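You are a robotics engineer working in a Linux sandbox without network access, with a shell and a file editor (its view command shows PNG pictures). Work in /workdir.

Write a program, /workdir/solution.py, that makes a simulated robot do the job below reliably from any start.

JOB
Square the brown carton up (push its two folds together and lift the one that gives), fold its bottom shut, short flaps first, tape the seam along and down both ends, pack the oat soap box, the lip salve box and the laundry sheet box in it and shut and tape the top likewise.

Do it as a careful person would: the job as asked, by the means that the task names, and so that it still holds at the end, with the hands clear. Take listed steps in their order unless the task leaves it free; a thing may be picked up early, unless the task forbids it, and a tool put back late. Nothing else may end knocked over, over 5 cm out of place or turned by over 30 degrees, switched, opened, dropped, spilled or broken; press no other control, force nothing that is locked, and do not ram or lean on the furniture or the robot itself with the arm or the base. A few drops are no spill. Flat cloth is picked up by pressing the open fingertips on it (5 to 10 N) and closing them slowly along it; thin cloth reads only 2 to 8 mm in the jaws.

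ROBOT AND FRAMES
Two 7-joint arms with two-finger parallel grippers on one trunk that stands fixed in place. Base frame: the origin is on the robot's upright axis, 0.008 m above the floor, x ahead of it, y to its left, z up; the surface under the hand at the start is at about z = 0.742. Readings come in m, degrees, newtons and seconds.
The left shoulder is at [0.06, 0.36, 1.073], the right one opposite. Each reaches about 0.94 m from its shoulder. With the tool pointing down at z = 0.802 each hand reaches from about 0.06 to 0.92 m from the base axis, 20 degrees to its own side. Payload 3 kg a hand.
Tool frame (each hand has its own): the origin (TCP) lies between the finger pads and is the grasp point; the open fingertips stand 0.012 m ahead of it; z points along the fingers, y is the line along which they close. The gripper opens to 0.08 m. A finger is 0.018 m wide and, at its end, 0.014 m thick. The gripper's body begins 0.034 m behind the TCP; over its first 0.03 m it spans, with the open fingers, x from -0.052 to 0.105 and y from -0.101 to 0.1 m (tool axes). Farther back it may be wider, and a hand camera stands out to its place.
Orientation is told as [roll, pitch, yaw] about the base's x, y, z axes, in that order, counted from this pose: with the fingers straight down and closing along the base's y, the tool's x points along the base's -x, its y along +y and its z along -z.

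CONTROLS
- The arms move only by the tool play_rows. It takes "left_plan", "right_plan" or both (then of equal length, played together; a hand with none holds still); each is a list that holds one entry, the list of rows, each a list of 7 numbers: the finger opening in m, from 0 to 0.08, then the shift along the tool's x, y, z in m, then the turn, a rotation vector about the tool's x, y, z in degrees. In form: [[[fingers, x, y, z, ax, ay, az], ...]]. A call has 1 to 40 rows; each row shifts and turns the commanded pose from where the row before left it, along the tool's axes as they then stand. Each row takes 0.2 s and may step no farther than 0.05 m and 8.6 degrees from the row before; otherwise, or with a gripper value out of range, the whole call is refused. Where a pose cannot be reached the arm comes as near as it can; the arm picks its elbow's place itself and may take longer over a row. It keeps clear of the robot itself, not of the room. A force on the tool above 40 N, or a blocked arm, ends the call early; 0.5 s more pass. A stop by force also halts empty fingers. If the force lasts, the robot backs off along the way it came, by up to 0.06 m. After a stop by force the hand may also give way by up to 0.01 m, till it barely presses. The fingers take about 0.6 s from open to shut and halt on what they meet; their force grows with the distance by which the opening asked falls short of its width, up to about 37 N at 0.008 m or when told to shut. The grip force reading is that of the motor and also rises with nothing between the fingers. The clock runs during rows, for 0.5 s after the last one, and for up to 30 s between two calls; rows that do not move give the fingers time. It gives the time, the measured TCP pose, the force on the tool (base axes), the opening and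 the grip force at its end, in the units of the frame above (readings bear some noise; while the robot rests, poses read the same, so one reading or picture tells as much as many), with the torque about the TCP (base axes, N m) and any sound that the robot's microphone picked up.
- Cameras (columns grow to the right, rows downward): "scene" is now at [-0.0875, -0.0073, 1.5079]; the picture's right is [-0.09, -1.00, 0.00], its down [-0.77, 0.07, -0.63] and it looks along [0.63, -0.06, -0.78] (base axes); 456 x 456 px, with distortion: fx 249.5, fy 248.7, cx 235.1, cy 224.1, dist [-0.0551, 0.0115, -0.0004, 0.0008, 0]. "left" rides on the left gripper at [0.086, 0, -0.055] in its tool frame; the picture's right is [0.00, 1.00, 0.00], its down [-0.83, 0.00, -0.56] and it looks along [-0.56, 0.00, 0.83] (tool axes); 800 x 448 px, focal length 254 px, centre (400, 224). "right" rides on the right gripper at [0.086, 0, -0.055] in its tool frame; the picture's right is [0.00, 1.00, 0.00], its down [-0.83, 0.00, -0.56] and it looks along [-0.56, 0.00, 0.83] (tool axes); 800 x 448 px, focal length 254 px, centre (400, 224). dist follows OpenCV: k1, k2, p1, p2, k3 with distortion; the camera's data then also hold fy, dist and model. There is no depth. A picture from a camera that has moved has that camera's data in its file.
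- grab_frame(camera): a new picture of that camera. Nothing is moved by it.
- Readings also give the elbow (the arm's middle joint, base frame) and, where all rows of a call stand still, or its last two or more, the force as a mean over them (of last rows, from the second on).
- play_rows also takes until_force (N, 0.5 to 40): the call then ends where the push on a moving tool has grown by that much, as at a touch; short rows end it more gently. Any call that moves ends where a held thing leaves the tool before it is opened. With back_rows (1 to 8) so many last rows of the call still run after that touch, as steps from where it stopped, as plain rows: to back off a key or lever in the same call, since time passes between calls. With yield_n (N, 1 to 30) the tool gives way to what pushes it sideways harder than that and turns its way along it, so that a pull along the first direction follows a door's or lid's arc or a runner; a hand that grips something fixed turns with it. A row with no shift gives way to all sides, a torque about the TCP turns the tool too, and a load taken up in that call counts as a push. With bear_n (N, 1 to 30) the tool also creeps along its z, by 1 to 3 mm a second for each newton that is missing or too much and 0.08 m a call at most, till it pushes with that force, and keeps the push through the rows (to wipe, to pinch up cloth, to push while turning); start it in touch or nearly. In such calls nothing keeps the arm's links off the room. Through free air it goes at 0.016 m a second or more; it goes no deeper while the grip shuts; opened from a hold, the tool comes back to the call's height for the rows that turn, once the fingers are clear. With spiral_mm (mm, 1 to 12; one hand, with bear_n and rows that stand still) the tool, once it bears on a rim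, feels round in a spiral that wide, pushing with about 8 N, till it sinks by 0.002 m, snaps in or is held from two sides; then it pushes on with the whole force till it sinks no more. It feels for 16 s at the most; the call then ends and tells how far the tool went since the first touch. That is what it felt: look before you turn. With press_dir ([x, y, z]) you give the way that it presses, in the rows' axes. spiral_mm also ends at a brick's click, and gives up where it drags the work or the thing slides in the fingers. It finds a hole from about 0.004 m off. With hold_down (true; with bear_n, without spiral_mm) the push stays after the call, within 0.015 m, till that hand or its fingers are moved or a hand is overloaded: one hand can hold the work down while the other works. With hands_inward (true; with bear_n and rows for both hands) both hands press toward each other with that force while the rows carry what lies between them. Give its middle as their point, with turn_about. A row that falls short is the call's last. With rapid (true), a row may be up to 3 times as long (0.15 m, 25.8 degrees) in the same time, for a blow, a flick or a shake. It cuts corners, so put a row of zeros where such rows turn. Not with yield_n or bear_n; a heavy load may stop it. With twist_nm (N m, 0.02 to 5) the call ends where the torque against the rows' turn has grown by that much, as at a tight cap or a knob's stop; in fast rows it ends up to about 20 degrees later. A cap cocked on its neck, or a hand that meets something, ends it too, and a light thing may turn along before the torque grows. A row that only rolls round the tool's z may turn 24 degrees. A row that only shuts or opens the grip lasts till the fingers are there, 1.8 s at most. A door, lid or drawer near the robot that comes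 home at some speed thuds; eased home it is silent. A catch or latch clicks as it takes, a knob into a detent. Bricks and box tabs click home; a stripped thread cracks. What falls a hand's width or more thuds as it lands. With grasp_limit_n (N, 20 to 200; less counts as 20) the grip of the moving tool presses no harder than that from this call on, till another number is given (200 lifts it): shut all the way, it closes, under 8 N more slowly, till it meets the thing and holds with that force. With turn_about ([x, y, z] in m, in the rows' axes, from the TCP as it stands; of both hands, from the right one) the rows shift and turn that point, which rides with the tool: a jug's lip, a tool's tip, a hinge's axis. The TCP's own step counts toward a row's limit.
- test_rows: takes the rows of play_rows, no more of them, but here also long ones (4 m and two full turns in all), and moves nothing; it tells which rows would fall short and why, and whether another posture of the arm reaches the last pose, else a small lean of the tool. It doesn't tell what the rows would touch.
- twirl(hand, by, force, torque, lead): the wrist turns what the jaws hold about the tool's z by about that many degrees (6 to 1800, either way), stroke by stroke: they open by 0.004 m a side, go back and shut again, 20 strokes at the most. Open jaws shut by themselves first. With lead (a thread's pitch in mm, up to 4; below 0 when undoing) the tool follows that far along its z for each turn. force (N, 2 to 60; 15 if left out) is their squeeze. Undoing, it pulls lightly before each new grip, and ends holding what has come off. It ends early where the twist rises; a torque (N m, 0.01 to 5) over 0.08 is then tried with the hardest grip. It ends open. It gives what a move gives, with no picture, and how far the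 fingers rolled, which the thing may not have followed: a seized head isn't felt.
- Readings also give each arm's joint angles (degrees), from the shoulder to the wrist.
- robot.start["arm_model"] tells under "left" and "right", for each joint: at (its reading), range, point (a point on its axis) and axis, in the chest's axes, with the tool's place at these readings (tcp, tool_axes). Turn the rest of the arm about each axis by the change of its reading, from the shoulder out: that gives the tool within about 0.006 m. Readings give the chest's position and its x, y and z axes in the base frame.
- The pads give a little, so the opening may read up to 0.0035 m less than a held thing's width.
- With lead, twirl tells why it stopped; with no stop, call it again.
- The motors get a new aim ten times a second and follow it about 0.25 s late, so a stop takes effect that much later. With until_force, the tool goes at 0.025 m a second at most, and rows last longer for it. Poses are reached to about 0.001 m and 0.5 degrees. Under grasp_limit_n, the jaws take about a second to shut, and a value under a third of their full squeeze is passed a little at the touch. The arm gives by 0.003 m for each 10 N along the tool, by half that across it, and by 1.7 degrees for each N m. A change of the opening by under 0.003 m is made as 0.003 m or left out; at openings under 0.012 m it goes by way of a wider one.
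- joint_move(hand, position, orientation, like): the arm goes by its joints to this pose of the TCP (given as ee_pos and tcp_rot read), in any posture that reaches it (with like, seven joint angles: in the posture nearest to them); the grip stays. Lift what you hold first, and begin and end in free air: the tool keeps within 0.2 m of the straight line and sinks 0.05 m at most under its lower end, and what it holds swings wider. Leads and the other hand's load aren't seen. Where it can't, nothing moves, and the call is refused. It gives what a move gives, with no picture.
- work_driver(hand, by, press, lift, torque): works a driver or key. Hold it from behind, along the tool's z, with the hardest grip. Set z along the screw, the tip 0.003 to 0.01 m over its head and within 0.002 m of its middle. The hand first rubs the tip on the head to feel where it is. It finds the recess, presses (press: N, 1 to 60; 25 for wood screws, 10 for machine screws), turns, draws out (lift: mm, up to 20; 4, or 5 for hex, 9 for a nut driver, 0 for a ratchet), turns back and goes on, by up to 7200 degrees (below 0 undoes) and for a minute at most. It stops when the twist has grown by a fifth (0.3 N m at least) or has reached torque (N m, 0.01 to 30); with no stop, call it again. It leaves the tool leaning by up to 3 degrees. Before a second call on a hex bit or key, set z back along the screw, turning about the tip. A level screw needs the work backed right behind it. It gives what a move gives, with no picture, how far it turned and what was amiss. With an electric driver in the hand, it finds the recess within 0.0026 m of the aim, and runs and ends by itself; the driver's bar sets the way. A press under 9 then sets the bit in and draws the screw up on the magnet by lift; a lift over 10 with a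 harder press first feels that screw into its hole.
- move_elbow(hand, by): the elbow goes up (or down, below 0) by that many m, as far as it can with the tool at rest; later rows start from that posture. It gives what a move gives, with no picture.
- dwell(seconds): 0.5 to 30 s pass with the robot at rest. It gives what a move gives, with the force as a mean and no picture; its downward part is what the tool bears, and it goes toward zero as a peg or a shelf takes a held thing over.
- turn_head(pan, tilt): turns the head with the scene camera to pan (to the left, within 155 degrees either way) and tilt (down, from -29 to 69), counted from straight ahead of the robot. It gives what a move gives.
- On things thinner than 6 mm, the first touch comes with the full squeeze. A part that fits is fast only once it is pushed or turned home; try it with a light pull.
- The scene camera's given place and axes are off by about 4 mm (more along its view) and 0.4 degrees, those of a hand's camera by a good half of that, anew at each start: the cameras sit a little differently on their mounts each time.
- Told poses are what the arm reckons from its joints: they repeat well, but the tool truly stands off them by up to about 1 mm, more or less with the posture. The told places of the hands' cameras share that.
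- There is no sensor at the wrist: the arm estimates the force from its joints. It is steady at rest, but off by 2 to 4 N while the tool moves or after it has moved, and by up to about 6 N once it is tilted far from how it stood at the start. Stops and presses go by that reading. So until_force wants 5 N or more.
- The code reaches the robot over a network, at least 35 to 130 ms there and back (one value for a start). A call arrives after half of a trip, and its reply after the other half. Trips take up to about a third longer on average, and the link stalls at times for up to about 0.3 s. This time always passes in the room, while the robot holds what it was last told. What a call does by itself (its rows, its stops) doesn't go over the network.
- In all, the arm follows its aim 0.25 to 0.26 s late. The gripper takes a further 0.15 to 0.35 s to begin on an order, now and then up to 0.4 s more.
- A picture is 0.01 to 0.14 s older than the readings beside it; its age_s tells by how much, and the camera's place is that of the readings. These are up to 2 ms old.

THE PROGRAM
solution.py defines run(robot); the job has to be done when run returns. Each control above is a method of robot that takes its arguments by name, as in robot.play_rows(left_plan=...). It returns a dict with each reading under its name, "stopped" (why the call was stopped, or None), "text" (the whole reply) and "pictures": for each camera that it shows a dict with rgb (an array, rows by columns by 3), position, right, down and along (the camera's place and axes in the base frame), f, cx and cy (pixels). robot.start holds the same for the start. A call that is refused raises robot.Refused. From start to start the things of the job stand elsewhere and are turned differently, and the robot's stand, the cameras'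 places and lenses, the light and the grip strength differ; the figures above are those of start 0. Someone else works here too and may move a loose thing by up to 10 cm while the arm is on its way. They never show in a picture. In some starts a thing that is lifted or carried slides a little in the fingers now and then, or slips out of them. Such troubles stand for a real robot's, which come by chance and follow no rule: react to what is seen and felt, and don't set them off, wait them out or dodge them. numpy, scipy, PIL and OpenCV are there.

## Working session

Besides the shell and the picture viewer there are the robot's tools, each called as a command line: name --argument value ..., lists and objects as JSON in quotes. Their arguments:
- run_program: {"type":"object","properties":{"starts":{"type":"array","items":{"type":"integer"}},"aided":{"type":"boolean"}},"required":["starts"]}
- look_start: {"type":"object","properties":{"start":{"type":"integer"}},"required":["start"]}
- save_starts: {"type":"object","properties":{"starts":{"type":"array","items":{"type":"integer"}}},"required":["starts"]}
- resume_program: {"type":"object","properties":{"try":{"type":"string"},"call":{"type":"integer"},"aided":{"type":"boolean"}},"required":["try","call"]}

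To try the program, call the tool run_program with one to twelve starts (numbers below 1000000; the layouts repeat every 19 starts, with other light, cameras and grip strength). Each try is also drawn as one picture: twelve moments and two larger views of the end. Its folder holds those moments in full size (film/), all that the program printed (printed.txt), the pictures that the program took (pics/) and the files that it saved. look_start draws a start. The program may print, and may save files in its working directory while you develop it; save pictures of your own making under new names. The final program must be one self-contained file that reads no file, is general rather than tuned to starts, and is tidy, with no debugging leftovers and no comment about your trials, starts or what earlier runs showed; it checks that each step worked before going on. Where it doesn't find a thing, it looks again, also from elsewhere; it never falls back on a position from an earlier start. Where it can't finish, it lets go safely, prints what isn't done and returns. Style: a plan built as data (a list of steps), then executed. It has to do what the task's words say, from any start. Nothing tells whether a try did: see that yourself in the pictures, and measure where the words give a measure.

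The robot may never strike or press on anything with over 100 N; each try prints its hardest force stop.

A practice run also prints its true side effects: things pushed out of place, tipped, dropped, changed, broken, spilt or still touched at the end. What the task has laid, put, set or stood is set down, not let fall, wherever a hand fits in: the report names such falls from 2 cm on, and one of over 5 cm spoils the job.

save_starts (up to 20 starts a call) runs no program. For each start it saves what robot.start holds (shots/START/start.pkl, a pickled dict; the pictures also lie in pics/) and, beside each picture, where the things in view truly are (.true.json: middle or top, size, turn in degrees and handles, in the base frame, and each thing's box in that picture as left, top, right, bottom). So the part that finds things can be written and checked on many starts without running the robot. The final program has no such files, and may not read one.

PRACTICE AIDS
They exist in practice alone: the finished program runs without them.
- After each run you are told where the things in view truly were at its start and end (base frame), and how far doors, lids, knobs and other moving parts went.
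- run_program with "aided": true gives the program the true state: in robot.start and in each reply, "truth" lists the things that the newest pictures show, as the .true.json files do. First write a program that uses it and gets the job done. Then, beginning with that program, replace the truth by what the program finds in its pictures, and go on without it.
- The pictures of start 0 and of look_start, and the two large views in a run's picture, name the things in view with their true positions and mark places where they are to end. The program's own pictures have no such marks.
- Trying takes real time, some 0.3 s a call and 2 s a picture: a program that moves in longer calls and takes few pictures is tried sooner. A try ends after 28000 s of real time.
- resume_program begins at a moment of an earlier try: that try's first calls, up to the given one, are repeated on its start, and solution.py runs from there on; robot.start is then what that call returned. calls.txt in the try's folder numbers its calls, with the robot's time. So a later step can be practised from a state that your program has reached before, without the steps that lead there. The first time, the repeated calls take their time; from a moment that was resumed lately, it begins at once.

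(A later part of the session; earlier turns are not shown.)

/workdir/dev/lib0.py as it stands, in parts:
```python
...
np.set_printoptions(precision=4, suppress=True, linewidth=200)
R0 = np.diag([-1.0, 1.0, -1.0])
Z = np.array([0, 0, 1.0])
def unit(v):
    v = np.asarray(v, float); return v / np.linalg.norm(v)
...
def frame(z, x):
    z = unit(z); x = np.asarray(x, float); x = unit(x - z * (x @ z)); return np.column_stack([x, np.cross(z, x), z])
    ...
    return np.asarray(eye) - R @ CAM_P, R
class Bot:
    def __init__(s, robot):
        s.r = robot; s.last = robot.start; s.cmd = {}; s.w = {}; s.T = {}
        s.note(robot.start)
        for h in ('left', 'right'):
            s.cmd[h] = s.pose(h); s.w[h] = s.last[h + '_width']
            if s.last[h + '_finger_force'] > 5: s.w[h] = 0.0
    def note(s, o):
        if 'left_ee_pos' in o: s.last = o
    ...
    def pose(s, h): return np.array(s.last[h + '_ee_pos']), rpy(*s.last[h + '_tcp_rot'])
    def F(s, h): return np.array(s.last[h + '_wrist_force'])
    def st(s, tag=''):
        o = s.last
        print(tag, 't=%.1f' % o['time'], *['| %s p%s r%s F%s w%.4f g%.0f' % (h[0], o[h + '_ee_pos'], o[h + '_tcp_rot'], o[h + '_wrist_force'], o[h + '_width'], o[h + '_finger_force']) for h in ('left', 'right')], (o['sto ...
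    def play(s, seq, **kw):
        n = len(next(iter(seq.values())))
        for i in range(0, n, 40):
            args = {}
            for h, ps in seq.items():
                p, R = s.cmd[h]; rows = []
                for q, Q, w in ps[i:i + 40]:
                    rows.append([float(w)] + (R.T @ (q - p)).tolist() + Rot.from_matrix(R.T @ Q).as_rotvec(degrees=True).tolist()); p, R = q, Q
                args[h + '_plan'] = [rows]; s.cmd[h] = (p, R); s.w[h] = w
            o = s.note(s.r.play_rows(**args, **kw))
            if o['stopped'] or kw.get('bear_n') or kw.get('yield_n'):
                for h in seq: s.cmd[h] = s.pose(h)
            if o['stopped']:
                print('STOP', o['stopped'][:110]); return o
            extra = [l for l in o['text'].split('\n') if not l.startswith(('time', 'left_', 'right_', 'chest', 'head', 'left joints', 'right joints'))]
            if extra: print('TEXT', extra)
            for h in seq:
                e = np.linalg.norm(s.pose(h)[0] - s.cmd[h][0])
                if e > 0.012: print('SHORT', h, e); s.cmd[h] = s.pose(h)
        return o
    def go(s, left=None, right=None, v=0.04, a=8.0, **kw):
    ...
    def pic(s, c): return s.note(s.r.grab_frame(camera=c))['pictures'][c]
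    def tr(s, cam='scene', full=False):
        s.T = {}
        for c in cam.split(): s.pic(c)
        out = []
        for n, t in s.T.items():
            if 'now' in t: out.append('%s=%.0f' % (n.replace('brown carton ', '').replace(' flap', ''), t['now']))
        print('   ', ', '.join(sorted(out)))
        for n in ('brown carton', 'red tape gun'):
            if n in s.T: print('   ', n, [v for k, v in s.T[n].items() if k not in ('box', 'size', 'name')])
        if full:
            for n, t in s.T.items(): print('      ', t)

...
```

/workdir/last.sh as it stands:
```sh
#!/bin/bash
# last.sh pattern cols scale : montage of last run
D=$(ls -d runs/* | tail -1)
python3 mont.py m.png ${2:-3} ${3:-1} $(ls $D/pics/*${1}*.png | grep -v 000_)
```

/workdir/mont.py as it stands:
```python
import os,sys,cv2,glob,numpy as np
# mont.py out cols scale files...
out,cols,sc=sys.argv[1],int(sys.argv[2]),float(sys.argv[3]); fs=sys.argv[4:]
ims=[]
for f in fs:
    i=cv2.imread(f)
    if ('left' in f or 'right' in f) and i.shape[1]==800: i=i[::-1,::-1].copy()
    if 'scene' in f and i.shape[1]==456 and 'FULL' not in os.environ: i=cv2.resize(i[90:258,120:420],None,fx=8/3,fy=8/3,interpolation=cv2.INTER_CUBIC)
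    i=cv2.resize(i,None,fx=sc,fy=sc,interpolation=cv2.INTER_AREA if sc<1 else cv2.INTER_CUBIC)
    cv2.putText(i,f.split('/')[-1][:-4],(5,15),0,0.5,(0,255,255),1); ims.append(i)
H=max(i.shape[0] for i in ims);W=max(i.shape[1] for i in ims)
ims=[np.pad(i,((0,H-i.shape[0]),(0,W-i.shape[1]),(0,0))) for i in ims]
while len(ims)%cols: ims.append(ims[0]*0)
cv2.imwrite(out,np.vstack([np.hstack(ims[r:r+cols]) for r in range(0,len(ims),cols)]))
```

View /workdir/m.png

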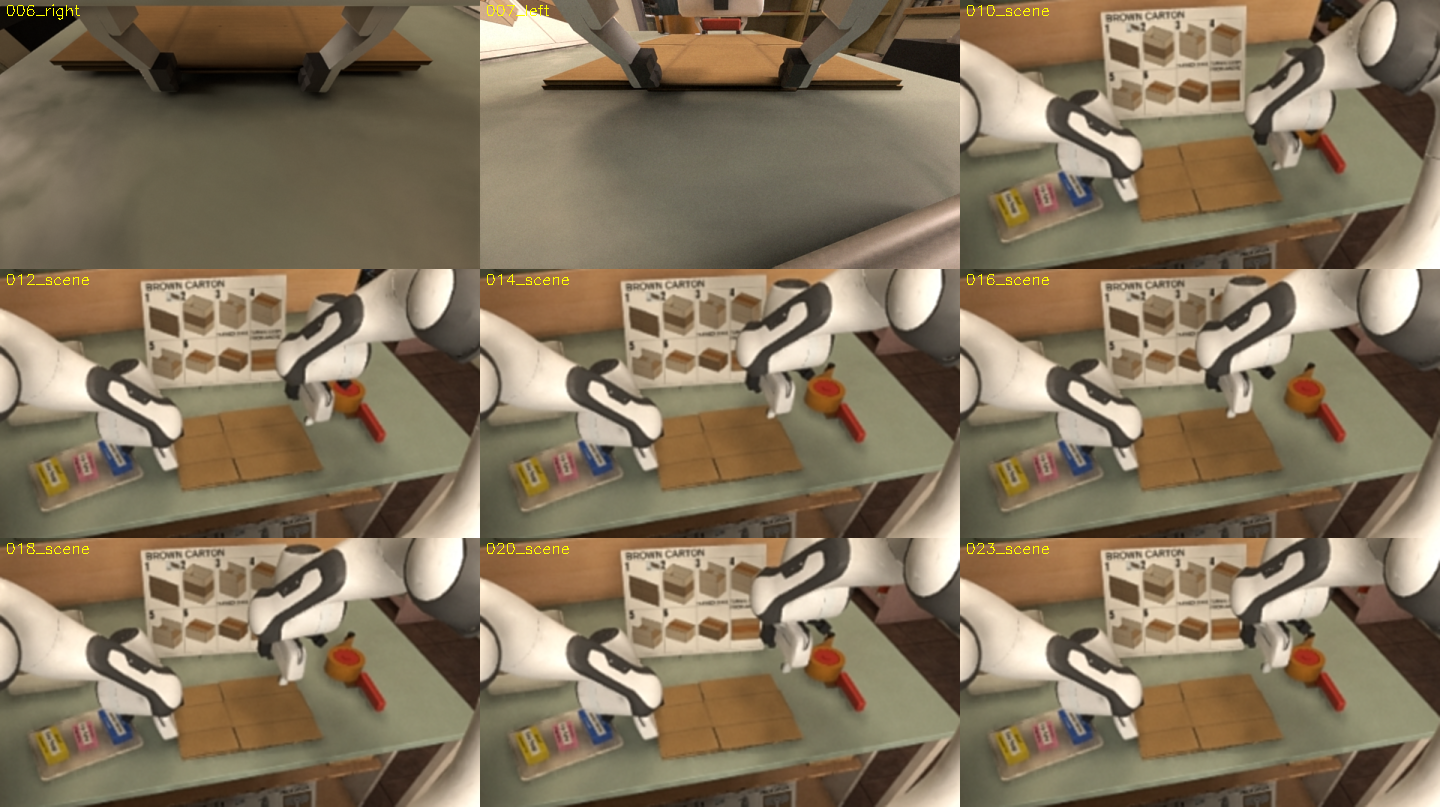

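```bash
cd /workdir; python3 - <<'E'
s=open('dev/lib0.py').read()
s=s.replace("R0 = np.diag","def print(*a):\n    open('log.txt','a').write(' '.join(str(x) for x in a)+'\\n')\nR0 = np.diag",1)
s=s.replace("""out.append('%s=%.0f' % (n.replace('brown carton ', '').replace(' flap', ''), t['now']))""","""out.append('%s=%.0f' % (''.join(w[0] for w in n.split()[2:4])[::-1], t['now']))""")
s=s.replace("""        print('   ', ', '.join(sorted(out)))
        for n in ('brown carton', 'red tape gun'):
            if n in s.T: print('   ', n, [v for k, v in s.T[n].items() if k not in ('box', 'size', 'name')])""","""        print('   ', ' '.join(sorted(out)), *[(n[:3], *[v for k, v in s.T[n].items() if k in ('centre', 'yaw', 'tilt')]) for n in ('brown carton', 'red tape gun')[:1 + gun] if n in s.T])""").replace("full=False","full=False, gun=False")
s=s.replace("""'| %s p%s r%s F%s w%.4f g%.0f' % (h[0], o[h + '_ee_pos'], o[h + '_tcp_rot'], o[h + '_wrist_force'], o[h + '_width'], o[h + '_finger_force'])""","""'| %s %s r %s F %s w%.1f' % (h[0], fm(o[h + '_ee_pos'], 1000), fm(o[h + '_tcp_rot']), fm(o[h + '_wrist_force']), o[h + '_width'] * 1000)""")
s=s.replace("class Bot:","def fm(v, k=1): return ','.join('%.0f' % (x * k) for x in v)\nclass Bot:")
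open('dev/lib0.py','w').write(s)
E
cat > dev/e3.py <<'E'
def run(robot):
    b = Bot(robot)
    C=np.array(b.T['brown carton back wall']['pivot']); c=np.array(b.T['brown carton']['centre']); zt=0.742
    u=unit((C-c)*[1,1,0]); c[2]=zt; A=c-0.11*u; B=c+0.11*u; v=np.cross(Z,u)
    t=np.radians(10)
    RL=frame(-Z*np.cos(t)+u*np.sin(t),-u); RR=frame(-Z,u)
    tipL=np.array([-0.009,0,0.012]); tipR=np.array([-0.009,0,0.012])
    def L(p,t=t):
        RL=frame(-Z*np.cos(t)+u*np.sin(t),-u); return (p+(0.018*np.sin(t)+0.003)*Z-RL@tipL,RL)
    Rr=lambda p:(p-RR@tipR,RR)
    b.go(left=[L(A-0.012*u+0.1*Z),L(A-0.012*u+0.02*Z)],right=[Rr(B+0.162*u+0.1*Z),Rr(B+0.162*u+0.02*Z)]); b.st()
    b.go(left=L(A-0.012*u),right=Rr(B+0.162*u+0.002*Z),v=0.005); b.st()
    b.go(left=L(A+0.0*u),v=0.005); b.st()
    b.go(right=Rr(B+0.13*u+0.002*Z),v=0.002,until_force=10); b.st(); b.tr('right left')
    p=b.pose('right')[0]+RR@tipR; r=(p-B)@u; print('r',r)
    B2=B+(r-0.149-0.004)*u
    b.go(right=Rr(B2+0.149*u+0.002*Z)); b.st()
    for t0,t1,tl in((0,5,10),(5,20,10),(20,45,10),(45,70,25),(70,90,30)):
        aa=np.radians(np.arange(t0,t1,2.5)+2.5)
        b.go(right=[Rr(B2+0.149*(u*np.cos(a)+Z*np.sin(a))-0.003*u*min(1,a/0.3)+Z*(0.002-0.012*np.sin(a))) for a in aa],left=[L(A,x) for x in np.linspace(t,np.radians(tl),len(aa))]); b.st(t1); b.tr(); t=np.radians(tl)
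    b.go(right=(b.cmd['right'][0]+0.03*u,),v=0.005); b.st(); b.tr()
    b.go(right=(b.cmd['right'][0]+0.05*u+0.03*Z,),v=0.01); b.st(); b.tr()
    robot.dwell(seconds=10); b.tr()
E
cat dev/lib0.py dev/e3.py > solution.py; sed -i 's/^python3 mont/cat $D\/log.txt; python3 mont/' last.sh
```

```text
(no output)
```

run_program --starts '[0]' --aided true

```text
start 0: the program ran to its end; ended at 34 s after 23 calls; force stops 2, the hardest at 49 N; side effects: laundry sheet box is still touched; picture: runs/005_start0/film.png
truly, at the start (base frame, m): brown carton middle [0.635, -0.165, 0.744], turned -86.0 degrees; oat soap box middle [0.562, 0.257, 0.762], turned -156.0 degrees; brown carton inside top [0.59, -0.168, 0.821], turned -86.0 degrees; lip salve box middle [0.592, 0.178, 0.757], turned -165.0 degrees; laundry sheet box middle [0.619, 0.103, 0.761], turned -158.0 degrees; brown carton back wall middle [0.646, -0.314, 0.753], turned to 178.0 degrees (shut 90.0, open 0.0); brown carton back bottom flap middle [0.558, -0.321, 0.753], turned to 0.0 degrees (shut 90.0, open 0.0); toiletries tray middle [0.59, 0.182, 0.747], turned -160.0 degrees; brown carton back top flap middle [0.735, -0.307, 0.753], turned to 0.0 degrees (shut 90.0, open 0.0); brown carton left wall middle [0.632, -0.13, 0.751], turned to 2.0 degrees (shut 90.0, open 0.0); brown carton front bottom flap middle [0.546, -0.171, 0.744], turned to 0.0 degrees (shut 90.0, open 0.0); brown carton left bottom flap middle [0.548, -0.136, 0.751], turned to 0.0 degrees (shut 90.0, open 0.0); brown carton front top flap middle [0.724, -0.158, 0.744], turned to 0.0 degrees (shut 90.0, open 0.0); brown carton left top flap middle [0.717, -0.123, 0.751], turned to 0.0 degrees (shut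 90.0, open 0.0); carton leaflet middle [1.0, -0.207, 0.875], turned -89.0 degrees; red tape gun middle [0.753, -0.576, 0.771], turned 2.0 degrees
truly, at the end (base frame, m): brown carton middle [0.636, -0.157, 0.744], turned -86.0 degrees; oat soap box middle [0.562, 0.258, 0.762], turned -156.0 degrees; brown carton inside top [0.591, -0.16, 0.821], turned -86.0 degrees; lip salve box middle [0.591, 0.179, 0.757], turned -165.0 degrees; laundry sheet box middle [0.619, 0.104, 0.761], turned -158.0 degrees; brown carton left wall middle [0.633, -0.122, 0.751], turned to 2.0 degrees (shut 90.0, open 0.0); brown carton left top flap middle [0.718, -0.116, 0.75], turned to 0.2 degrees (shut 90.0, open 0.0); brown carton left bottom flap middle [0.549, -0.128, 0.75], turned to 0.2 degrees (shut 90.0, open 0.0); brown carton front top flap middle [0.725, -0.151, 0.744], turned to -0.0 degrees (shut 90.0, open 0.0); brown carton front bottom flap middle [0.547, -0.163, 0.744], turned to 0.0 degrees (shut 90.0, open 0.0); brown carton back wall middle [0.646, -0.307, 0.753], turned to 178.0 degrees (shut 90.0, open 0.0); brown carton right wall middle [0.649, -0.342, 0.747], turned to 2.0 degrees (shut 90.0, open 0.0); brown carton right top flap middle [0.733, -0.336, 0.747], turned to 0.0 degrees (shut 90.0, open 0.0); brown carton right bottom flap middle [0.564, -0.347, 0.747], turned to -0.0 degrees (shut 90.0, open 0.0); brown carton back top flap middle [0.735, -0.3, 0.753], turned to 0.4 degrees (shut 90.0, open 0.0); brown carton back bottom flap middle [0.558, -0.313, 0.753], turned to 0.4 degrees (shut 90.0, open 0.0)
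truly, parts that move: brown carton back wall turns from 90 (shut) to 0 (open) degrees: 178 at the start, 178 to 178 on the way, 178 at the end; brown carton back bottom flap turns from 90 (shut) to 0 (open) degrees: 0 at the start, 0 to 0.4 on the way, 0.4 at the end; brown carton back top flap turns from 90 (shut) to 0 (open) degrees: 0 at the start, 0 to 0.4 on the way, 0.4 at the end; brown carton left wall turns from 90 (shut) to 0 (open) degrees: 2 at the start, 2 to 2 on the way, 2 at the end; brown carton front bottom flap turns from 90 (shut) to 0 (open) degrees: 0 at the start, 0 to 0 on the way, 0 at the end; brown carton left bottom flap turns from 90 (shut) to 0 (open) degrees: 0 at the start, 0 to 0.2 on the way, 0.2 at the end; brown carton front top flap turns from 90 (shut) to 0 (open) degrees: 0 at the start, 0 to 0 on the way, -0 at the end; brown carton left top flap turns from 90 (shut) to 0 (open) degrees: 0 at the start, 0 to 0.2 on the way, 0.2 at the end
```

```bash
cd /workdir; ./last.sh "scene" 3 0.6
```

```text
 t=3.5 | l 624,-32,778 r 0,-10,-85 F 2,-1,0 w80.0 | r 657,-445,774 r 0,0,94 F -2,0,-0 w80.0 
 t=4.9 | l 624,-32,758 r 0,-10,-85 F 0,0,2 w80.0 | r 657,-445,756 r 0,0,94 F -1,-2,-2 w80.0 
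 t=6.1 | l 626,-44,758 r 0,-10,-85 F -0,2,1 w80.0 | r 657,-445,756 r 0,0,94 F -0,-2,-2 w80.0 
STOP stopped in row 13 (right hand): the force on the tool changed by as much as was asked; the commanded pose now 
 t=9.3 | l 627,-39,757 r 0,-10,-86 F 0,1,2 w80.0 | r 655,-428,757 r 0,0,94 F 0,-2,-2 w80.0 stopped in row 13 (right hand)
    bb=0 bf=0 bl=0 br=-0 tb=0 tf=0 tl=0 tr=-0 wb=178 wl=2 wr=2 ('bro', [0.635, -0.16, 0.744], -86.0, 0)
r 0.1448434852407592
 t=10.3 | l 627,-38,757 r 0,-10,-86 F -1,3,1 w80.0 | r 656,-426,756 r 0,0,94 F -1,-6,0 w80.0 
5 t=11.2 | l 627,-37,756 r -0,-10,-86 F 0,4,0 w80.0 | r 655,-425,767 r 0,0,94 F -0,-4,-4 w80.0 
    bb=0 bf=0 bl=0 br=-0 tb=0 tf=0 tl=0 tr=-0 wb=178 wl=2 wr=2 ('bro', [0.635, -0.157, 0.747], -86.0, 2)
20 t=13.1 | l 627,-34,756 r 0,-9,-86 F -2,11,1 w80.0 | r 655,-419,803 r 0,0,94 F 1,-16,0 w80.0 
    bb=0 bf=0 bl=0 br=-0 tb=0 tf=0 tl=0 tr=-0 wb=178 wl=2 wr=2 ('bro', [0.635, -0.153, 0.758], -86.0, 7)
STOP stopped in row 10 (right hand): the force on the tool passed its limit at 44 N (the readings are from after th
45 t=15.9 | l 629,-25,756 r 0,-9,-86 F -0,4,1 w80.0 | r 655,-400,856 r 0,1,94 F -0,-2,-2 w80.0 stopped in row 10 (right hand)
    bb=0 bf=0 bl=0 br=-0 tb=0 tf=0 tl=0 tr=-0 wb=178 wl=2 wr=2 ('bro', [0.636, -0.143, 0.773], -86.0, 15)
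STOP stopped in row 3 (right hand): the force on the tool passed its limit at 49 N (the readings are from after the
70 t=17.0 | l 629,-26,756 r -0,-9,-86 F 0,-1,2 w80.0 | r 654,-397,862 r -0,1,94 F -1,-1,-2 w80.0 stopped in row 3 (right hand):
    bb=0 bf=0 bl=0 br=-0 tb=0 tf=-0 tl=0 tr=0 wb=178 wl=2 wr=2 ('bro', [0.636, -0.148, 0.744], -86.0, 0)
TEXT ['stops so far: 2, the hardest at 49 N']
SHORT left 0.012243965733077417
90 t=19.6 | l 628,-42,772 r 0,-27,-85 F 2,-5,17 w80.0 | r 643,-274,893 r -0,-0,94 F -1,-2,-1 w80.0 
    bb=0 bf=0 bl=0 br=-0 tb=0 tf=-0 tl=0 tr=0 wb=178 wl=2 wr=2 ('bro', [0.636, -0.157, 0.744], -86.0, 0)
TEXT ['stops so far: 2, the hardest at 49 N']
 t=21.6 | l 628,-42,772 r 0,-27,-86 F 1,-5,18 w80.0 | r 646,-303,894 r -0,-0,94 F -1,-0,-2 w80.0 
    bb=0 bf=0 bl=0 br=-0 tb=0 tf=-0 tl=0 tr=0 wb=178 wl=2 wr=2 ('bro', [0.636, -0.157, 0.744], -86.0, 0)
TEXT ['stops so far: 2, the hardest at 49 N']
 t=23.5 | l 628,-42,772 r 0,-27,-85 F 1,-4,18 w80.0 | r 650,-353,924 r -0,-0,94 F -1,0,-2 w80.0 
    bb=0 bf=0 bl=0 br=-0 tb=0 tf=-0 tl=0 tr=0 wb=178 wl=2 wr=2 ('bro', [0.636, -0.157, 0.744], -86.0, 0)
    bb=0 bf=0 bl=0 br=-0 tb=0 tf=-0 tl=0 tr=0 wb=178 wl=2 wr=2 ('bro', [0.636, -0.157, 0.744], -86.0, 0)
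```

View /workdir/m.png

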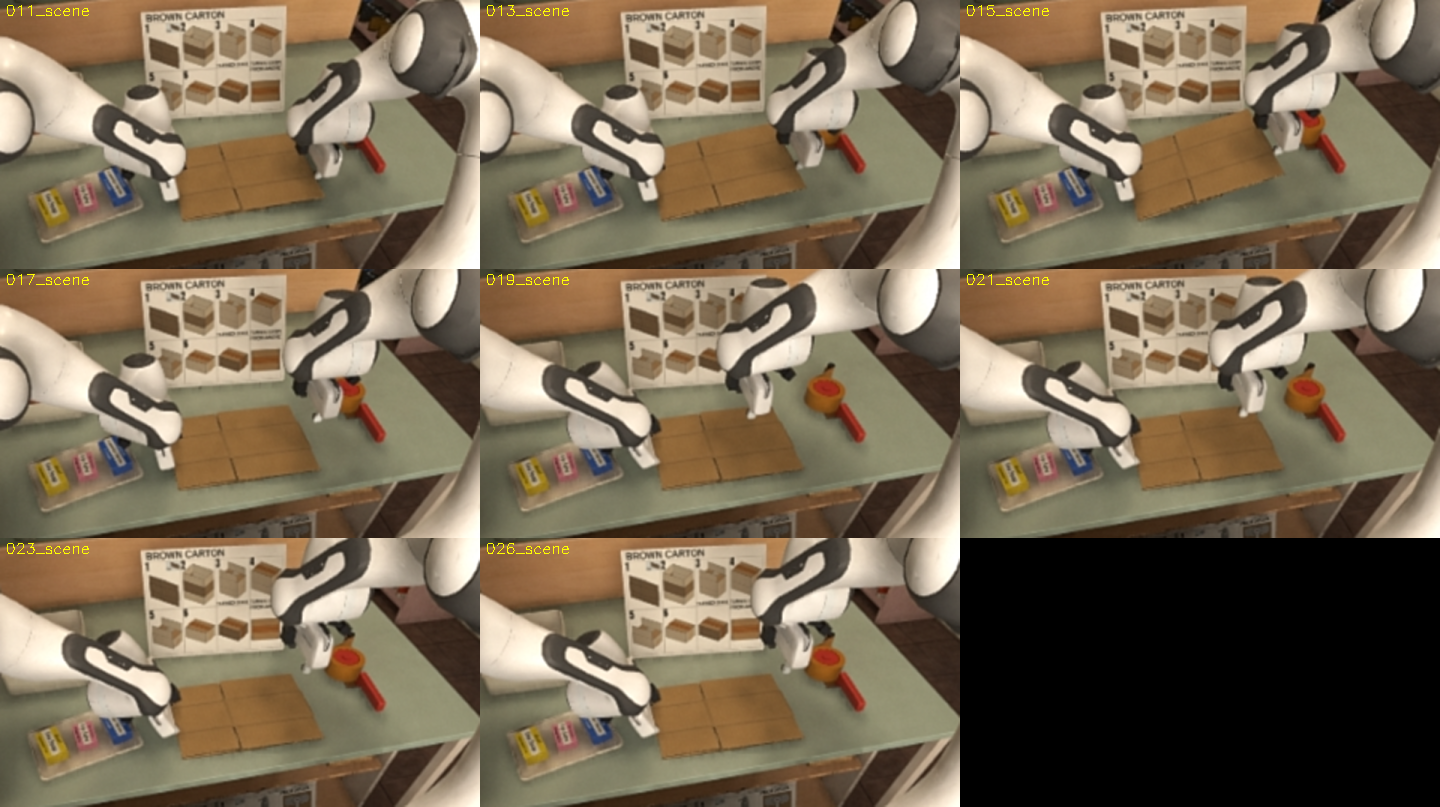

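```bash
cd /workdir; sed -i "s/'%s=%.0f' % (''.join/'%s=%g' % (''.join/; s/'chest', 'head', /'chest', 'head', 'stops so', /" dev/lib0.py
cat > dev/e3.py <<'E'
def run(robot):
    b = Bot(robot)
    C=np.array(b.T['brown carton back wall']['pivot']); c=np.array(b.T['brown carton']['centre']); zt=0.742
    u=unit((C-c)*[1,1,0]); c[2]=zt; A=c-0.11*u; B=c+0.11*u; v=np.cross(Z,u)
    tip=np.array([-0.009,0,0.012])
    def P(p,t,s):
        t=np.radians(t); R=frame(-Z*np.cos(t)+s*u*np.sin(t),-s*u); return (p-R@tip,R)
    L=lambda p,t=8:P(p,t,1); Rr=lambda p,t=12:P(p,t,-1)
    hl=0.0038*Z; hr=0.009*Z
    b.go(left=[L(A-0.012*u+0.1*Z),L(A-0.012*u+0.02*Z)],right=[Rr(B+0.162*u+0.1*Z),Rr(B+0.162*u+0.02*Z)]); b.st()
    b.go(left=L(A-0.012*u-0.005*Z),v=0.002,until_force=6); print(b.last['left_ee_pos'],b.F('left'))
    b.go(right=Rr(B+0.162*u-0.005*Z),v=0.002,until_force=6); print(b.last['right_ee_pos'],b.F('right'))
    for k in range(2):
        b.go(left=(b.cmd['left'][0]-0.002*Z,),right=(b.cmd['right'][0]-0.002*Z,)); print(b.last['left_ee_pos'],b.F('left'),b.last['right_ee_pos'],b.F('right'))
    b.go(left=L(A-0.012*u+hl),right=Rr(B+0.162*u+hr),v=0.005); b.st()
    b.go(left=L(A+hl),right=Rr(B+0.15*u+hr),v=0.003); b.st(); b.tr('left right')
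    for d in (0.003,0.006,0.009,0.011):
        b.go(left=L(A+hl+d*u),right=Rr(B+(0.15-d)*u+hr),v=0.001); b.st(d); b.tr()
    for z in (0.005,0.012,0.02,0.03):
        b.go(right=Rr(B+(0.15-d)*u+hr+z*Z),v=0.002); b.st(z); b.tr()
E
cat dev/lib0.py dev/e3.py > solution.py
```

```text
(no output)
```

run_program --starts '[0]' --aided true

```text
start 0: the program ran to its end; ended at 24 s after 25 calls; force stops 0; side effects: care carton right is still touched; care carton back is still touched; care carton left is still touched; picture: runs/006_start0/film.png
truly, at the start (base frame, m): brown carton middle [0.635, -0.165, 0.744], turned -86.0 degrees; oat soap box middle [0.562, 0.257, 0.762], turned -156.0 degrees; brown carton inside top [0.59, -0.168, 0.821], turned -86.0 degrees; lip salve box middle [0.592, 0.178, 0.757], turned -165.0 degrees; laundry sheet box middle [0.619, 0.103, 0.761], turned -158.0 degrees; brown carton back wall middle [0.646, -0.314, 0.753], turned to 178.0 degrees (shut 90.0, open 0.0); brown carton back bottom flap middle [0.558, -0.321, 0.753], turned to 0.0 degrees (shut 90.0, open 0.0); toiletries tray middle [0.59, 0.182, 0.747], turned -160.0 degrees; brown carton back top flap middle [0.735, -0.307, 0.753], turned to 0.0 degrees (shut 90.0, open 0.0); brown carton left wall middle [0.632, -0.13, 0.751], turned to 2.0 degrees (shut 90.0, open 0.0); brown carton front bottom flap middle [0.546, -0.171, 0.744], turned to 0.0 degrees (shut 90.0, open 0.0); brown carton left bottom flap middle [0.548, -0.136, 0.751], turned to 0.0 degrees (shut 90.0, open 0.0); brown carton front top flap middle [0.724, -0.158, 0.744], turned to 0.0 degrees (shut 90.0, open 0.0); brown carton left top flap middle [0.717, -0.123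, 0.751], turned to 0.0 degrees (shut 90.0, open 0.0); carton leaflet middle [1.0, -0.207, 0.875], turned -89.0 degrees; red tape gun middle [0.753, -0.576, 0.771], turned 2.0 degrees
truly, at the end (base frame, m): brown carton middle [0.638, -0.167, 0.744], turned -86.0 degrees; oat soap box middle [0.562, 0.257, 0.762], turned -156.0 degrees; brown carton inside top [0.594, -0.17, 0.821], turned -86.0 degrees; lip salve box middle [0.592, 0.178, 0.757], turned -165.0 degrees; laundry sheet box middle [0.619, 0.103, 0.761], turned -158.0 degrees; brown carton left wall middle [0.635, -0.129, 0.766], turned to 14.1 degrees (shut 90.0, open 0.0); brown carton right wall middle [0.652, -0.35, 0.762], turned to 14.1 degrees (shut 90.0, open 0.0); brown carton left bottom flap middle [0.551, -0.136, 0.766], turned to 0.0 degrees (shut 90.0, open 0.0); brown carton left top flap middle [0.72, -0.123, 0.766], turned to 0.0 degrees (shut 90.0, open 0.0); brown carton right bottom flap middle [0.567, -0.356, 0.762], turned to -0.0 degrees (shut 90.0, open 0.0); brown carton back wall middle [0.649, -0.312, 0.784], turned to 165.9 degrees (shut 90.0, open 0.0); brown carton right top flap middle [0.737, -0.343, 0.762], turned to -0.0 degrees (shut 90.0, open 0.0); brown carton back bottom flap middle [0.561, -0.319, 0.784], turned to 0.0 degrees (shut 90.0, open 0.0); brown carton front bottom flap middle [0.55, -0.174, 0.744], turned to 0.0 degrees (shut 90.0, open 0.0); brown carton front top flap middle [0.727, -0.16, 0.744], turned to 0.0 degrees (shut 90.0, open 0.0); brown carton back top flap middle [0.738, -0.305, 0.784], turned to 0.0 degrees (shut 90.0, open 0.0)
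truly, parts that move: brown carton back wall turns from 90 (shut) to 0 (open) degrees: 178 at the start, 165.9 to 178 on the way, 165.9 at the end; brown carton back bottom flap turns from 90 (shut) to 0 (open) degrees: 0 at the start, 0 to 0 on the way, 0 at the end; brown carton back top flap turns from 90 (shut) to 0 (open) degrees: 0 at the start, 0 to 0 on the way, 0 at the end; brown carton left wall turns from 90 (shut) to 0 (open) degrees: 2 at the start, 2 to 14.1 on the way, 14.1 at the end; brown carton front bottom flap turns from 90 (shut) to 0 (open) degrees: 0 at the start, 0 to 0 on the way, 0 at the end; brown carton left bottom flap turns from 90 (shut) to 0 (open) degrees: 0 at the start, 0 to 0 on the way, 0 at the end; brown carton front top flap turns from 90 (shut) to 0 (open) degrees: 0 at the start, 0 to 0 on the way, 0 at the end; brown carton left top flap turns from 90 (shut) to 0 (open) degrees: 0 at the start, 0 to 0 on the way, 0 at the end
```

```bash
cd /workdir; ./last.sh "" 3 0.6
```

```text
 t=3.4 | l 625,-33,773 r 0,-8,-86 F 2,0,2 w80.0 | r 657,-447,773 r -0,-12,95 F -1,-0,-1 w80.0 
STOP stopped in row 12 (left hand): the force on the tool changed by as much as was asked; the commanded pose now l
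[0.6246, -0.0325, 0.7554] [1.8 1.1 2.6]
STOP stopped in row 11 (right hand): the force on the tool changed by as much as was asked; the commanded pose now 
[0.6565, -0.4466, 0.7565] [-0.7  0.  -0.5]
[0.6251, -0.0326, 0.7554] [1.7 0.6 5.7] [0.6566, -0.4466, 0.7565] [-2.9  0.4  4.3]
[0.6251, -0.0326, 0.7554] [-1.   2.2 10.5] [0.6566, -0.4466, 0.7564] [-4.   0.7  8.1]
 t=11.6 | l 625,-32,756 r 0,-8,-86 F 1,0,2 w80.0 | r 657,-448,760 r -0,-12,94 F 1,0,-1 w80.0 
 t=13.0 | l 625,-45,757 r 0,-8,-86 F 1,0,1 w80.0 | r 656,-436,760 r -0,-12,94 F -2,-1,-1 w80.0 
    bb=0 bf=0 bl=0 br=-0 tb=0 tf=0 tl=0 tr=-0 wb=178 wl=2 wr=2 ('bro', [0.635, -0.165, 0.744], -86.0, 0)
0.003 t=14.4 | l 627,-45,757 r -0,-8,-86 F -1,6,1 w80.0 | r 656,-435,762 r -0,-12,94 F -0,-7,-2 w80.0 
    bb=0 bf=0 bl=0 br=-0 tb=0 tf=0 tl=0 tr=-0 wb=178 wl=2 wr=2 ('bro', [0.636, -0.165, 0.744], -86.0, 0)
0.006 t=15.6 | l 628,-46,757 r -0,-8,-86 F -2,11,2 w80.0 | r 656,-435,762 r -0,-12,94 F -0,-13,-1 w80.0 
    bb=0 bf=0 bl=0 br=-0 tb=0 tf=0 tl=0 tr=-0 wb=178 wl=2 wr=2 ('bro', [0.637, -0.165, 0.744], -86.0, 0)
0.009 t=16.9 | l 628,-46,757 r -0,-7,-86 F -2,16,4 w80.0 | r 656,-436,762 r -0,-11,94 F 1,-17,-2 w80.0 
    bb=0 bf=0 bl=0 br=-0 tb=0 tf=0 tl=0 tr=-0 wb=177.8 wl=2.2 wr=2.2 ('bro', [0.638, -0.165, 0.744], -86.0, 0)
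0.011 t=17.9 | l 629,-46,757 r -0,-7,-86 F -3,20,5 w80.0 | r 656,-436,763 r -0,-11,94 F 2,-20,-1 w80.0 
    bb=0 bf=0 bl=0 br=-0 tb=0 tf=0 tl=0 tr=-0 wb=177.5 wl=2.5 wr=2.5 ('bro', [0.638, -0.166, 0.744], -86.0, 0)
0.005 t=19.2 | l 629,-46,757 r -0,-7,-86 F -2,20,5 w80.0 | r 656,-435,767 r -0,-11,94 F 1,-21,-2 w80.0 
    bb=0 bf=0 bl=0 br=-0 tb=0 tf=0 tl=0 tr=-0 wb=175.8 wl=4.2 wr=4.2 ('bro', [0.638, -0.166, 0.744], -86.0, 0)
0.012 t=20.6 | l 629,-46,757 r -0,-7,-86 F -2,20,5 w80.0 | r 655,-435,774 r -0,-11,94 F 2,-19,-1 w80.0 
    bb=0 bf=0 bl=0 br=-0 tb=0 tf=0 tl=0 tr=-0 wb=173 wl=7 wr=7 ('bro', [0.638, -0.166, 0.744], -86.0, 0)
0.02 t=22.1 | l 629,-46,757 r -0,-7,-86 F -1,19,4 w80.0 | r 656,-434,783 r -0,-11,94 F 1,-18,-1 w80.0 
    bb=0 bf=0 bl=0 br=-0 tb=0 tf=0 tl=0 tr=-0 wb=169.7 wl=10.4 wr=10.4 ('bro', [0.638, -0.166, 0.744], -86.0, 0)
0.03 t=23.7 | l 629,-47,757 r -0,-7,-86 F -0,16,4 w80.0 | r 656,-433,793 r -0,-11,94 F 0,-16,0 w80.0 
    bb=0 bf=0 bl=0 br=-0 tb=0 tf=0 tl=0 tr=-0 wb=165.9 wl=14.1 wr=14.1 ('bro', [0.638, -0.167, 0.744], -86.0, 0)
```

```bash
cd /workdir; tail -3 runs/006_start0/calls.txt
cat > dev/e4.py <<'E'
def run(robot):
    b = Bot(robot)
    u=unit([0.077,-0.997,0]); c=np.array([0.638,-0.167,0.742]); A=c-0.11*u; B=c+0.11*u; v=np.cross(Z,u)
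    tip=np.array([-0.009,0,0.012])
    def P(p,t,s):
        t=np.radians(t); R=frame(-Z*np.cos(t)+s*u*np.sin(t),-s*u); return (p-R@tip,R)
    L=lambda p,t=8:P(p,t,1); Rr=lambda p,t=12:P(p,t,-1)
    hl=0.0038*Z
    th=14
    def arc(t1):
        nonlocal th
        n=int(np.ceil(abs(t1-th)/2.5)); aa=np.linspace(th,t1,n+1)[1:]
        pre=lambda a:np.interp(a,[14,30,45],[0.007,0.002,0.0005])
        back=lambda a:max(0,0.036-0.068/np.tan(np.radians(a)))
        b.go(right=[Rr(B+hl+0.15*(u*np.cos(np.radians(a))+Z*np.sin(np.radians(a)))-pre(a)*u) for a in aa],left=[L(A+hl+(pre(a)-back(a))*u) for a in aa]); b.st(t1); b.tr(); th=t1
    for t in (30,45,25,60,75,90,75,60,90,100,110,90,70,50): arc(t)
E
cat dev/lib0.py dev/e4.py > solution.py
```

```text
23 22.2 s grab_frame
24 23.7 s play_rows
25 23.8 s grab_frame
```

resume_program --try "006_start0" --call 24 --aided true

```text
start 0: the program ran to its end; ended at 54 s after 28 calls; force stops 0; side effects: care carton right is still touched; care carton back is still touched; care carton left is still touched; picture: runs/007_start0/film.png
truly, at the start (base frame, m): brown carton middle [0.635, -0.165, 0.744], turned -86.0 degrees; oat soap box middle [0.562, 0.257, 0.762], turned -156.0 degrees; brown carton inside top [0.59, -0.168, 0.821], turned -86.0 degrees; lip salve box middle [0.592, 0.178, 0.757], turned -165.0 degrees; laundry sheet box middle [0.619, 0.103, 0.761], turned -158.0 degrees; brown carton back wall middle [0.646, -0.314, 0.753], turned to 178.0 degrees (shut 90.0, open 0.0); brown carton back bottom flap middle [0.558, -0.321, 0.753], turned to 0.0 degrees (shut 90.0, open 0.0); toiletries tray middle [0.59, 0.182, 0.747], turned -160.0 degrees; brown carton back top flap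 middle [0.735, -0.307, 0.753], turned to 0.0 degrees (shut 90.0, open 0.0); brown carton left wall middle [0.632, -0.13, 0.751], turned to 2.0 degrees (shut 90.0, open 0.0); brown carton front bottom flap middle [0.546, -0.171, 0.744], turned to 0.0 degrees (shut 90.0, open 0.0); brown carton left bottom flap middle [0.548, -0.136, 0.751], turned to 0.0 degrees (shut 90.0, open 0.0); brown carton front top flap middle [0.724, -0.158, 0.744], turned to 0.0 degrees (shut 90.0, open 0.0); brown carton left top flap middle [0.717, -0.123, 0.751], turned to 0.0 degrees (shut 90.0, open 0.0); carton leaflet middle [1.0, -0.207, 0.875], turned -89.0 degrees; red tape gun middle [0.753, -0.576, 0.771], turned 2.0 degrees
truly, at the end (base frame, m): brown carton middle [0.638, -0.176, 0.744], turned -86.0 degrees; oat soap box middle [0.562, 0.257, 0.762], turned -156.0 degrees; brown carton inside top [0.594, -0.179, 0.821], turned -86.0 degrees; lip salve box middle [0.592, 0.178, 0.757], turned -165.0 degrees; laundry sheet box middle [0.619, 0.103, 0.761], turned -158.0 degrees; brown carton left wall middle [0.633, -0.108, 0.808], turned to 54.4 degrees (shut 90.0, open 0.0); brown carton right wall middle [0.65, -0.33, 0.806], turned to 54.4 degrees (shut 90.0, open 0.0); brown carton left bottom flap middle [0.548, -0.114, 0.808], turned to 0.0 degrees (shut 90.0, open 0.0); brown carton left top flap middle [0.718, -0.101, 0.808], turned to 0.0 degrees (shut 90.0, open 0.0); brown carton back wall middle [0.645, -0.263, 0.87], turned to 125.6 degrees (shut 90.0, open 0.0); brown carton right top flap middle [0.735, -0.324, 0.806], turned to -0.0 degrees (shut 90.0, open 0.0); brown carton right bottom flap middle [0.565, -0.337, 0.806], turned to -0.0 degrees (shut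 90.0, open 0.0); brown carton back top flap middle [0.733, -0.256, 0.87], turned to 0.0 degrees (shut 90.0, open 0.0); brown carton front bottom flap middle [0.55, -0.182, 0.744], turned to 0.0 degrees (shut 90.0, open 0.0); brown carton back bottom flap middle [0.556, -0.269, 0.87], turned to 0.0 degrees (shut 90.0, open 0.0); brown carton front top flap middle [0.727, -0.169, 0.744], turned to 0.0 degrees (shut 90.0, open 0.0)
truly, parts that move: brown carton back wall turns from 90 (shut) to 0 (open) degrees: 178 at the start, 66.1 to 178 on the way, 125.6 at the end; brown carton back bottom flap turns from 90 (shut) to 0 (open) degrees: 0 at the start, 0 to 0 on the way, 0 at the end; brown carton back top flap turns from 90 (shut) to 0 (open) degrees: 0 at the start, 0 to 0 on the way, 0 at the end; brown carton left wall turns from 90 (shut) to 0 (open) degrees: 2 at the start, 2 to 113.9 on the way, 54.4 at the end; brown carton front bottom flap turns from 90 (shut) to 0 (open) degrees: 0 at the start, 0 to 0 on the way, 0 at the end; brown carton left bottom flap turns from 90 (shut) to 0 (open) degrees: 0 at the start, 0 to 0 on the way, 0 at the end; brown carton front top flap turns from 90 (shut) to 0 (open) degrees: 0 at the start, 0 to 0 on the way, 0 at the end; brown carton left top flap turns from 90 (shut) to 0 (open) degrees: 0 at the start, 0 to 0 on the way, 0 at the end
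```

```bash
cd /workdir; ./last.sh "scene" 4 0.45
```

```text
30 t=25.7 | l 629,-48,756 r -0,-8,-85 F 1,20,5 w80.0 | r 658,-417,834 r -0,-12,95 F -1,-17,6 w80.0 
    bb=0 bf=0 bl=0 br=-0 tb=0 tf=0 tl=0 wb=148.5 wl=31.6 ('bro', [0.64, -0.169, 0.744], -85.0, 0)
45 t=27.6 | l 629,-49,756 r -0,-8,-85 F 2,16,3 w80.0 | r 656,-392,866 r -0,-12,95 F -1,-14,8 w80.0 
    bb=0 bf=0 bl=0 br=-0 tb=0 tf=0 tl=0 wb=132.7 wl=47.3 ('bro', [0.639, -0.17, 0.744], -85.0, 0)
25 t=29.8 | l 629,-50,756 r -0,-8,-85 F 0,20,6 w80.0 | r 659,-424,824 r -0,-12,95 F -0,-21,10 w80.0 
    bb=0 bf=0 bl=0 br=-0 tb=0 tf=0 tl=0 wb=152.8 wl=27.2 ('bro', [0.639, -0.17, 0.744], -85.0, 0)
60 t=33.2 | l 629,-50,756 r 0,-10,-85 F 0,14,1 w80.0 | r 653,-363,888 r -0,-12,95 F 1,-14,5 w80.0 
    bb=0 bf=0 bl=0 br=-0 tb=0 tf=0 tl=0 wb=117.7 wl=62.4 wr=62.3 ('bro', [0.639, -0.172, 0.744], -85.0, 0)
75 t=35.1 | l 628,-34,761 r 0,-11,-85 F -2,14,10 w80.0 | r 651,-325,903 r 0,-12,95 F 2,-12,5 w80.0 
    bb=0 bf=0 bl=0 br=-0 tb=0 tf=0 tl=0 wb=101.7 wl=78.3 wr=78.3 ('bro', [0.64, -0.174, 0.744], -85.0, 0)
90 t=37.0 | l 624,-19,756 r 0,-9,-86 F 1,4,2 w80.0 | r 647,-283,906 r 0,-13,94 F 0,-5,-2 w80.0 
    bb=0 bf=0 bl=0 br=-0 tb=0 tf=0 tl=0 wb=80.2 wl=99.8 wr=99.8 ('bro', [0.638, -0.187, 0.744], -86.0, 0)
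75 t=38.8 | l 625,-38,757 r 0,-9,-86 F -0,7,3 w80.0 | r 652,-321,906 r -0,-13,94 F 2,-3,10 w80.0 
    bb=0 bf=0 bl=0 br=-0 tb=0 tf=0 tl=0 wb=94.2 wl=85.8 wr=85.8 ('bro', [0.638, -0.19, 0.744], -86.0, 0)
60 t=40.7 | l 626,-55,756 r 0,-9,-86 F 2,8,0 w80.0 | r 656,-362,896 r -0,-13,94 F 0,-10,20 w80.0 
    bb=0 bf=0 bl=0 br=-0 tb=0 tf=0 tl=0 wb=109.8 wl=70.2 wr=70.2 ('bro', [0.638, -0.19, 0.745], -85.0, 0)
90 t=43.7 | l 624,-20,756 r 0,-9,-86 F 3,2,-0 w80.0 | r 647,-283,906 r 0,-13,94 F 3,-5,-1 w80.0 
    bb=0 bf=0 bl=0 br=-0 tb=0 tf=0 tl=0 wb=79.8 wl=100.2 wr=100.2 ('bro', [0.637, -0.188, 0.745], -86.0, 0)
100 t=45.2 | l 623,-6,756 r 0,-10,-85 F 1,7,0 w80.0 | r 645,-260,903 r 0,-12,94 F -0,-13,-1 w80.0 
    bb=0 bf=0 bl=0 br=-0 tb=0 tf=0 tl=0 wb=70 wl=110 ('bro', [0.639, -0.188, 0.749], -86.0, 1)
110 t=46.6 | l 624,10,756 r 0,-12,-85 F 0,17,2 w80.0 | r 645,-238,898 r 0,-12,94 F 0,-19,-1 w80.0 
    bb=0 bf=0 bl=0 br=-0 tb=0 tf=0 tl=0 wb=66.1 wl=113.9 ('bro', [0.639, -0.172, 0.749], -86.0, 2)
90 t=49.0 | l 624,-20,756 r 0,-9,-86 F -1,4,3 w80.0 | r 647,-282,905 r 0,-13,94 F -1,-2,-0 w80.0 
    bb=0 bf=0 bl=0 br=-0 tb=0 tf=0 tl=0 wb=78 wl=102 wr=102 ('bro', [0.638, -0.192, 0.745], -86.0, 0)
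70 t=51.3 | l 626,-44,756 r 0,-9,-86 F 2,4,-1 w80.0 | r 653,-335,904 r -0,-13,94 F -0,-2,12 w80.0 
    bb=0 bf=0 bl=0 br=-0 tb=0 tf=0 tl=0 wb=98.5 wl=81.5 wr=81.5 ('bro', [0.639, -0.192, 0.744], -85.0, 0)
50 t=53.5 | l 626,-54,756 r 0,-8,-86 F 1,6,2 w80.0 | r 657,-383,878 r -0,-13,94 F -2,-9,16 w80.0 
    bb=0 bf=0 bl=0 br=-0 tb=0 tf=0 tl=0 wb=125.5 wl=54.5 wr=54.5 ('bro', [0.638, -0.176, 0.744], -86.0, 0)
```

```bash
cd /workdir; sed -n '1,2p;10,14p' runs/007_start0/calls.txt; grep -n "37.0" runs/007_start0/calls.txt
cat > dev/e4.py <<'E'
def run(robot):
    b = Bot(robot)
    u=unit([0.077,-0.997,0]); v=np.cross(Z,u)
    b.tr()
    b.go(right=(b.cmd['right'][0]+0.02*u+0.0*Z,),v=0.004); b.st(); b.tr()
    b.go(right=(b.cmd['right'][0]+0.05*u+0.03*Z,),left=(b.cmd['left'][0]-0.03*u+0.03*Z,),v=0.01); b.st(); b.tr()
    b.go(right=(b.cmd['right'][0]+0.05*u+0.1*Z,),left=(b.cmd['left'][0]-0.02*u+0.25*Z,)); 
    robot.dwell(seconds=20); b.tr('scene right',full=False)
    w=b.T['brown carton back wall']; top=np.array(w['centre'])+0.002*Z; print(top)
    b.go(left=[(top-0.1*u+0.08*Z,frame(-Z,-u)),(top-0.1*u+0.02*Z,)])
    b.go(left=(top-0.1*u,),v=0.003,until_force=6); b.st()
    b.go(left=(b.cmd['left'][0]-0.003*Z,)); b.st(); b.tr('scene right')
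    f=b.T['brown carton back bottom flap']; H=np.array(f['pivot'])+0.09*u; print(f)
    R=frame(v*np.sin(0.6)-Z*np.cos(0.6),-v)
    def P(a,r=0.055):
        a=np.radians(a); return (H+r*(-v*np.cos(a)-Z*np.sin(a))+0.016*(-v*np.sin(a)+Z*np.cos(a)),R,0.0)
    b.go(right=[(P(0)[0]+0.08*Z,R,0.0),P(-10)]); b.st()
    for a0,a1 in((-10,45),(45,0),(0,90),(90,0),(0,120),(120,0)):
        b.go(right=[P(a) for a in np.linspace(a0,a1,12)[1:]]); b.st(a1); b.tr('scene')
    robot.dwell(seconds=30); b.tr('scene')
E
cat dev/lib0.py dev/e4.py > solution.py
```

```text
1 3.4 s play_rows
2 6.3 s play_rows
10 14.4 s play_rows
11 14.4 s grab_frame
12 15.6 s play_rows
13 15.7 s grab_frame
14 16.9 s play_rows
35:35 37.0 s play_rows
36:36 37.0 s grab_frame
```

resume_program --try "007_start0" --call 35 --aided true

```text
start 0: the program ran to its end; ended at 121 s after 29 calls; force stops 0; side effects: none; picture: runs/008_start0/film.png
truly, at the start (base frame, m): brown carton middle [0.635, -0.165, 0.744], turned -86.0 degrees; oat soap box middle [0.562, 0.257, 0.762], turned -156.0 degrees; brown carton inside top [0.59, -0.168, 0.821], turned -86.0 degrees; lip salve box middle [0.592, 0.178, 0.757], turned -165.0 degrees; laundry sheet box middle [0.619, 0.103, 0.761], turned -158.0 degrees; brown carton back wall middle [0.646, -0.314, 0.753], turned to 178.0 degrees (shut 90.0, open 0.0); brown carton back bottom flap middle [0.558, -0.321, 0.753], turned to 0.0 degrees (shut 90.0, open 0.0); toiletries tray middle [0.59, 0.182, 0.747], turned -160.0 degrees; brown carton back top flap middle [0.735, -0.307, 0.753], turned to 0.0 degrees (shut 90.0, open 0.0); brown carton left wall middle [0.632, -0.13, 0.751], turned to 2.0 degrees (shut 90.0, open 0.0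); brown carton front bottom flap middle [0.546, -0.171, 0.744], turned to 0.0 degrees (shut 90.0, open 0.0); brown carton left bottom flap middle [0.548, -0.136, 0.751], turned to 0.0 degrees (shut 90.0, open 0.0); brown carton front top flap middle [0.724, -0.158, 0.744], turned to 0.0 degrees (shut 90.0, open 0.0); brown carton left top flap middle [0.717, -0.123, 0.751], turned to 0.0 degrees (shut 90.0, open 0.0); carton leaflet middle [1.0, -0.207, 0.875], turned -89.0 degrees; red tape gun middle [0.753, -0.576, 0.771], turned 2.0 degrees
truly, at the end (base frame, m): brown carton middle [0.663, -0.102, 0.744], turned -81.0 degrees; oat soap box middle [0.562, 0.257, 0.762], turned -156.0 degrees; brown carton inside top [0.619, -0.108, 0.821], turned -81.0 degrees; laundry sheet box middle [0.619, 0.103, 0.761], turned -158.0 degrees; brown carton back wall middle [0.686, -0.243, 0.791], turned to 163.2 degrees (shut 90.0, open 0.0); brown carton back bottom flap middle [0.598, -0.257, 0.791], turned to 1.0 degrees (shut 90.0, open 0.0); brown carton right bottom flap middle [0.608, -0.295, 0.766], turned to -0.0 degrees (shut 90.0, open 0.0); brown carton front bottom flap middle [0.576, -0.115, 0.744], turned to -0.0 degrees (shut 90.0, open 0.0); brown carton right wall middle [0.692, -0.282, 0.766], turned to 16.8 degrees (shut 90.0, open 0.0); brown carton left wall middle [0.657, -0.063, 0.77], turned to 16.8 degrees (shut 90.0, open 0.0); brown carton left bottom flap middle [0.573, -0.076, 0.77], turned to 0.0 degrees (shut 90.0, open 0.0); brown carton back top flap middle [0.773, -0.23, 0.791], turned to 0.0 degrees (shut 90.0, open 0.0); brown carton front top flap middle [0.751, -0.088, 0.744], turned to 0.0 degrees (shut 90.0, open 0.0); brown carton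 left top flap middle [0.741, -0.05, 0.77], turned to 0.0 degrees (shut 90.0, open 0.0); red tape gun middle [0.753, -0.576, 0.771], turned 2.0 degrees; carton leaflet middle [1.0, -0.207, 0.875], turned -89.0 degrees
truly, parts that move: brown carton back wall turns from 90 (shut) to 0 (open) degrees: 178 at the start, 80.2 to 178 on the way, 163.2 at the end; brown carton back bottom flap turns from 90 (shut) to 0 (open) degrees: 0 at the start, 0 to 1 on the way, 1 at the end; brown carton back top flap turns from 90 (shut) to 0 (open) degrees: 0 at the start, 0 to 0 on the way, 0 at the end; brown carton left wall turns from 90 (shut) to 0 (open) degrees: 2 at the start, 2 to 99.8 on the way, 16.8 at the end; brown carton front bottom flap turns from 90 (shut) to 0 (open) degrees: 0 at the start, 0 to 0 on the way, -0 at the end; brown carton left bottom flap turns from 90 (shut) to 0 (open) degrees: 0 at the start, 0 to 0 on the way, 0 at the end; brown carton front top flap turns from 90 (shut) to 0 (open) degrees: 0 at the start, 0 to 0.1 on the way, 0 at the end; brown carton left top flap turns from 90 (shut) to 0 (open) degrees: 0 at the start, 0 to 0 on the way, 0 at the end
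```

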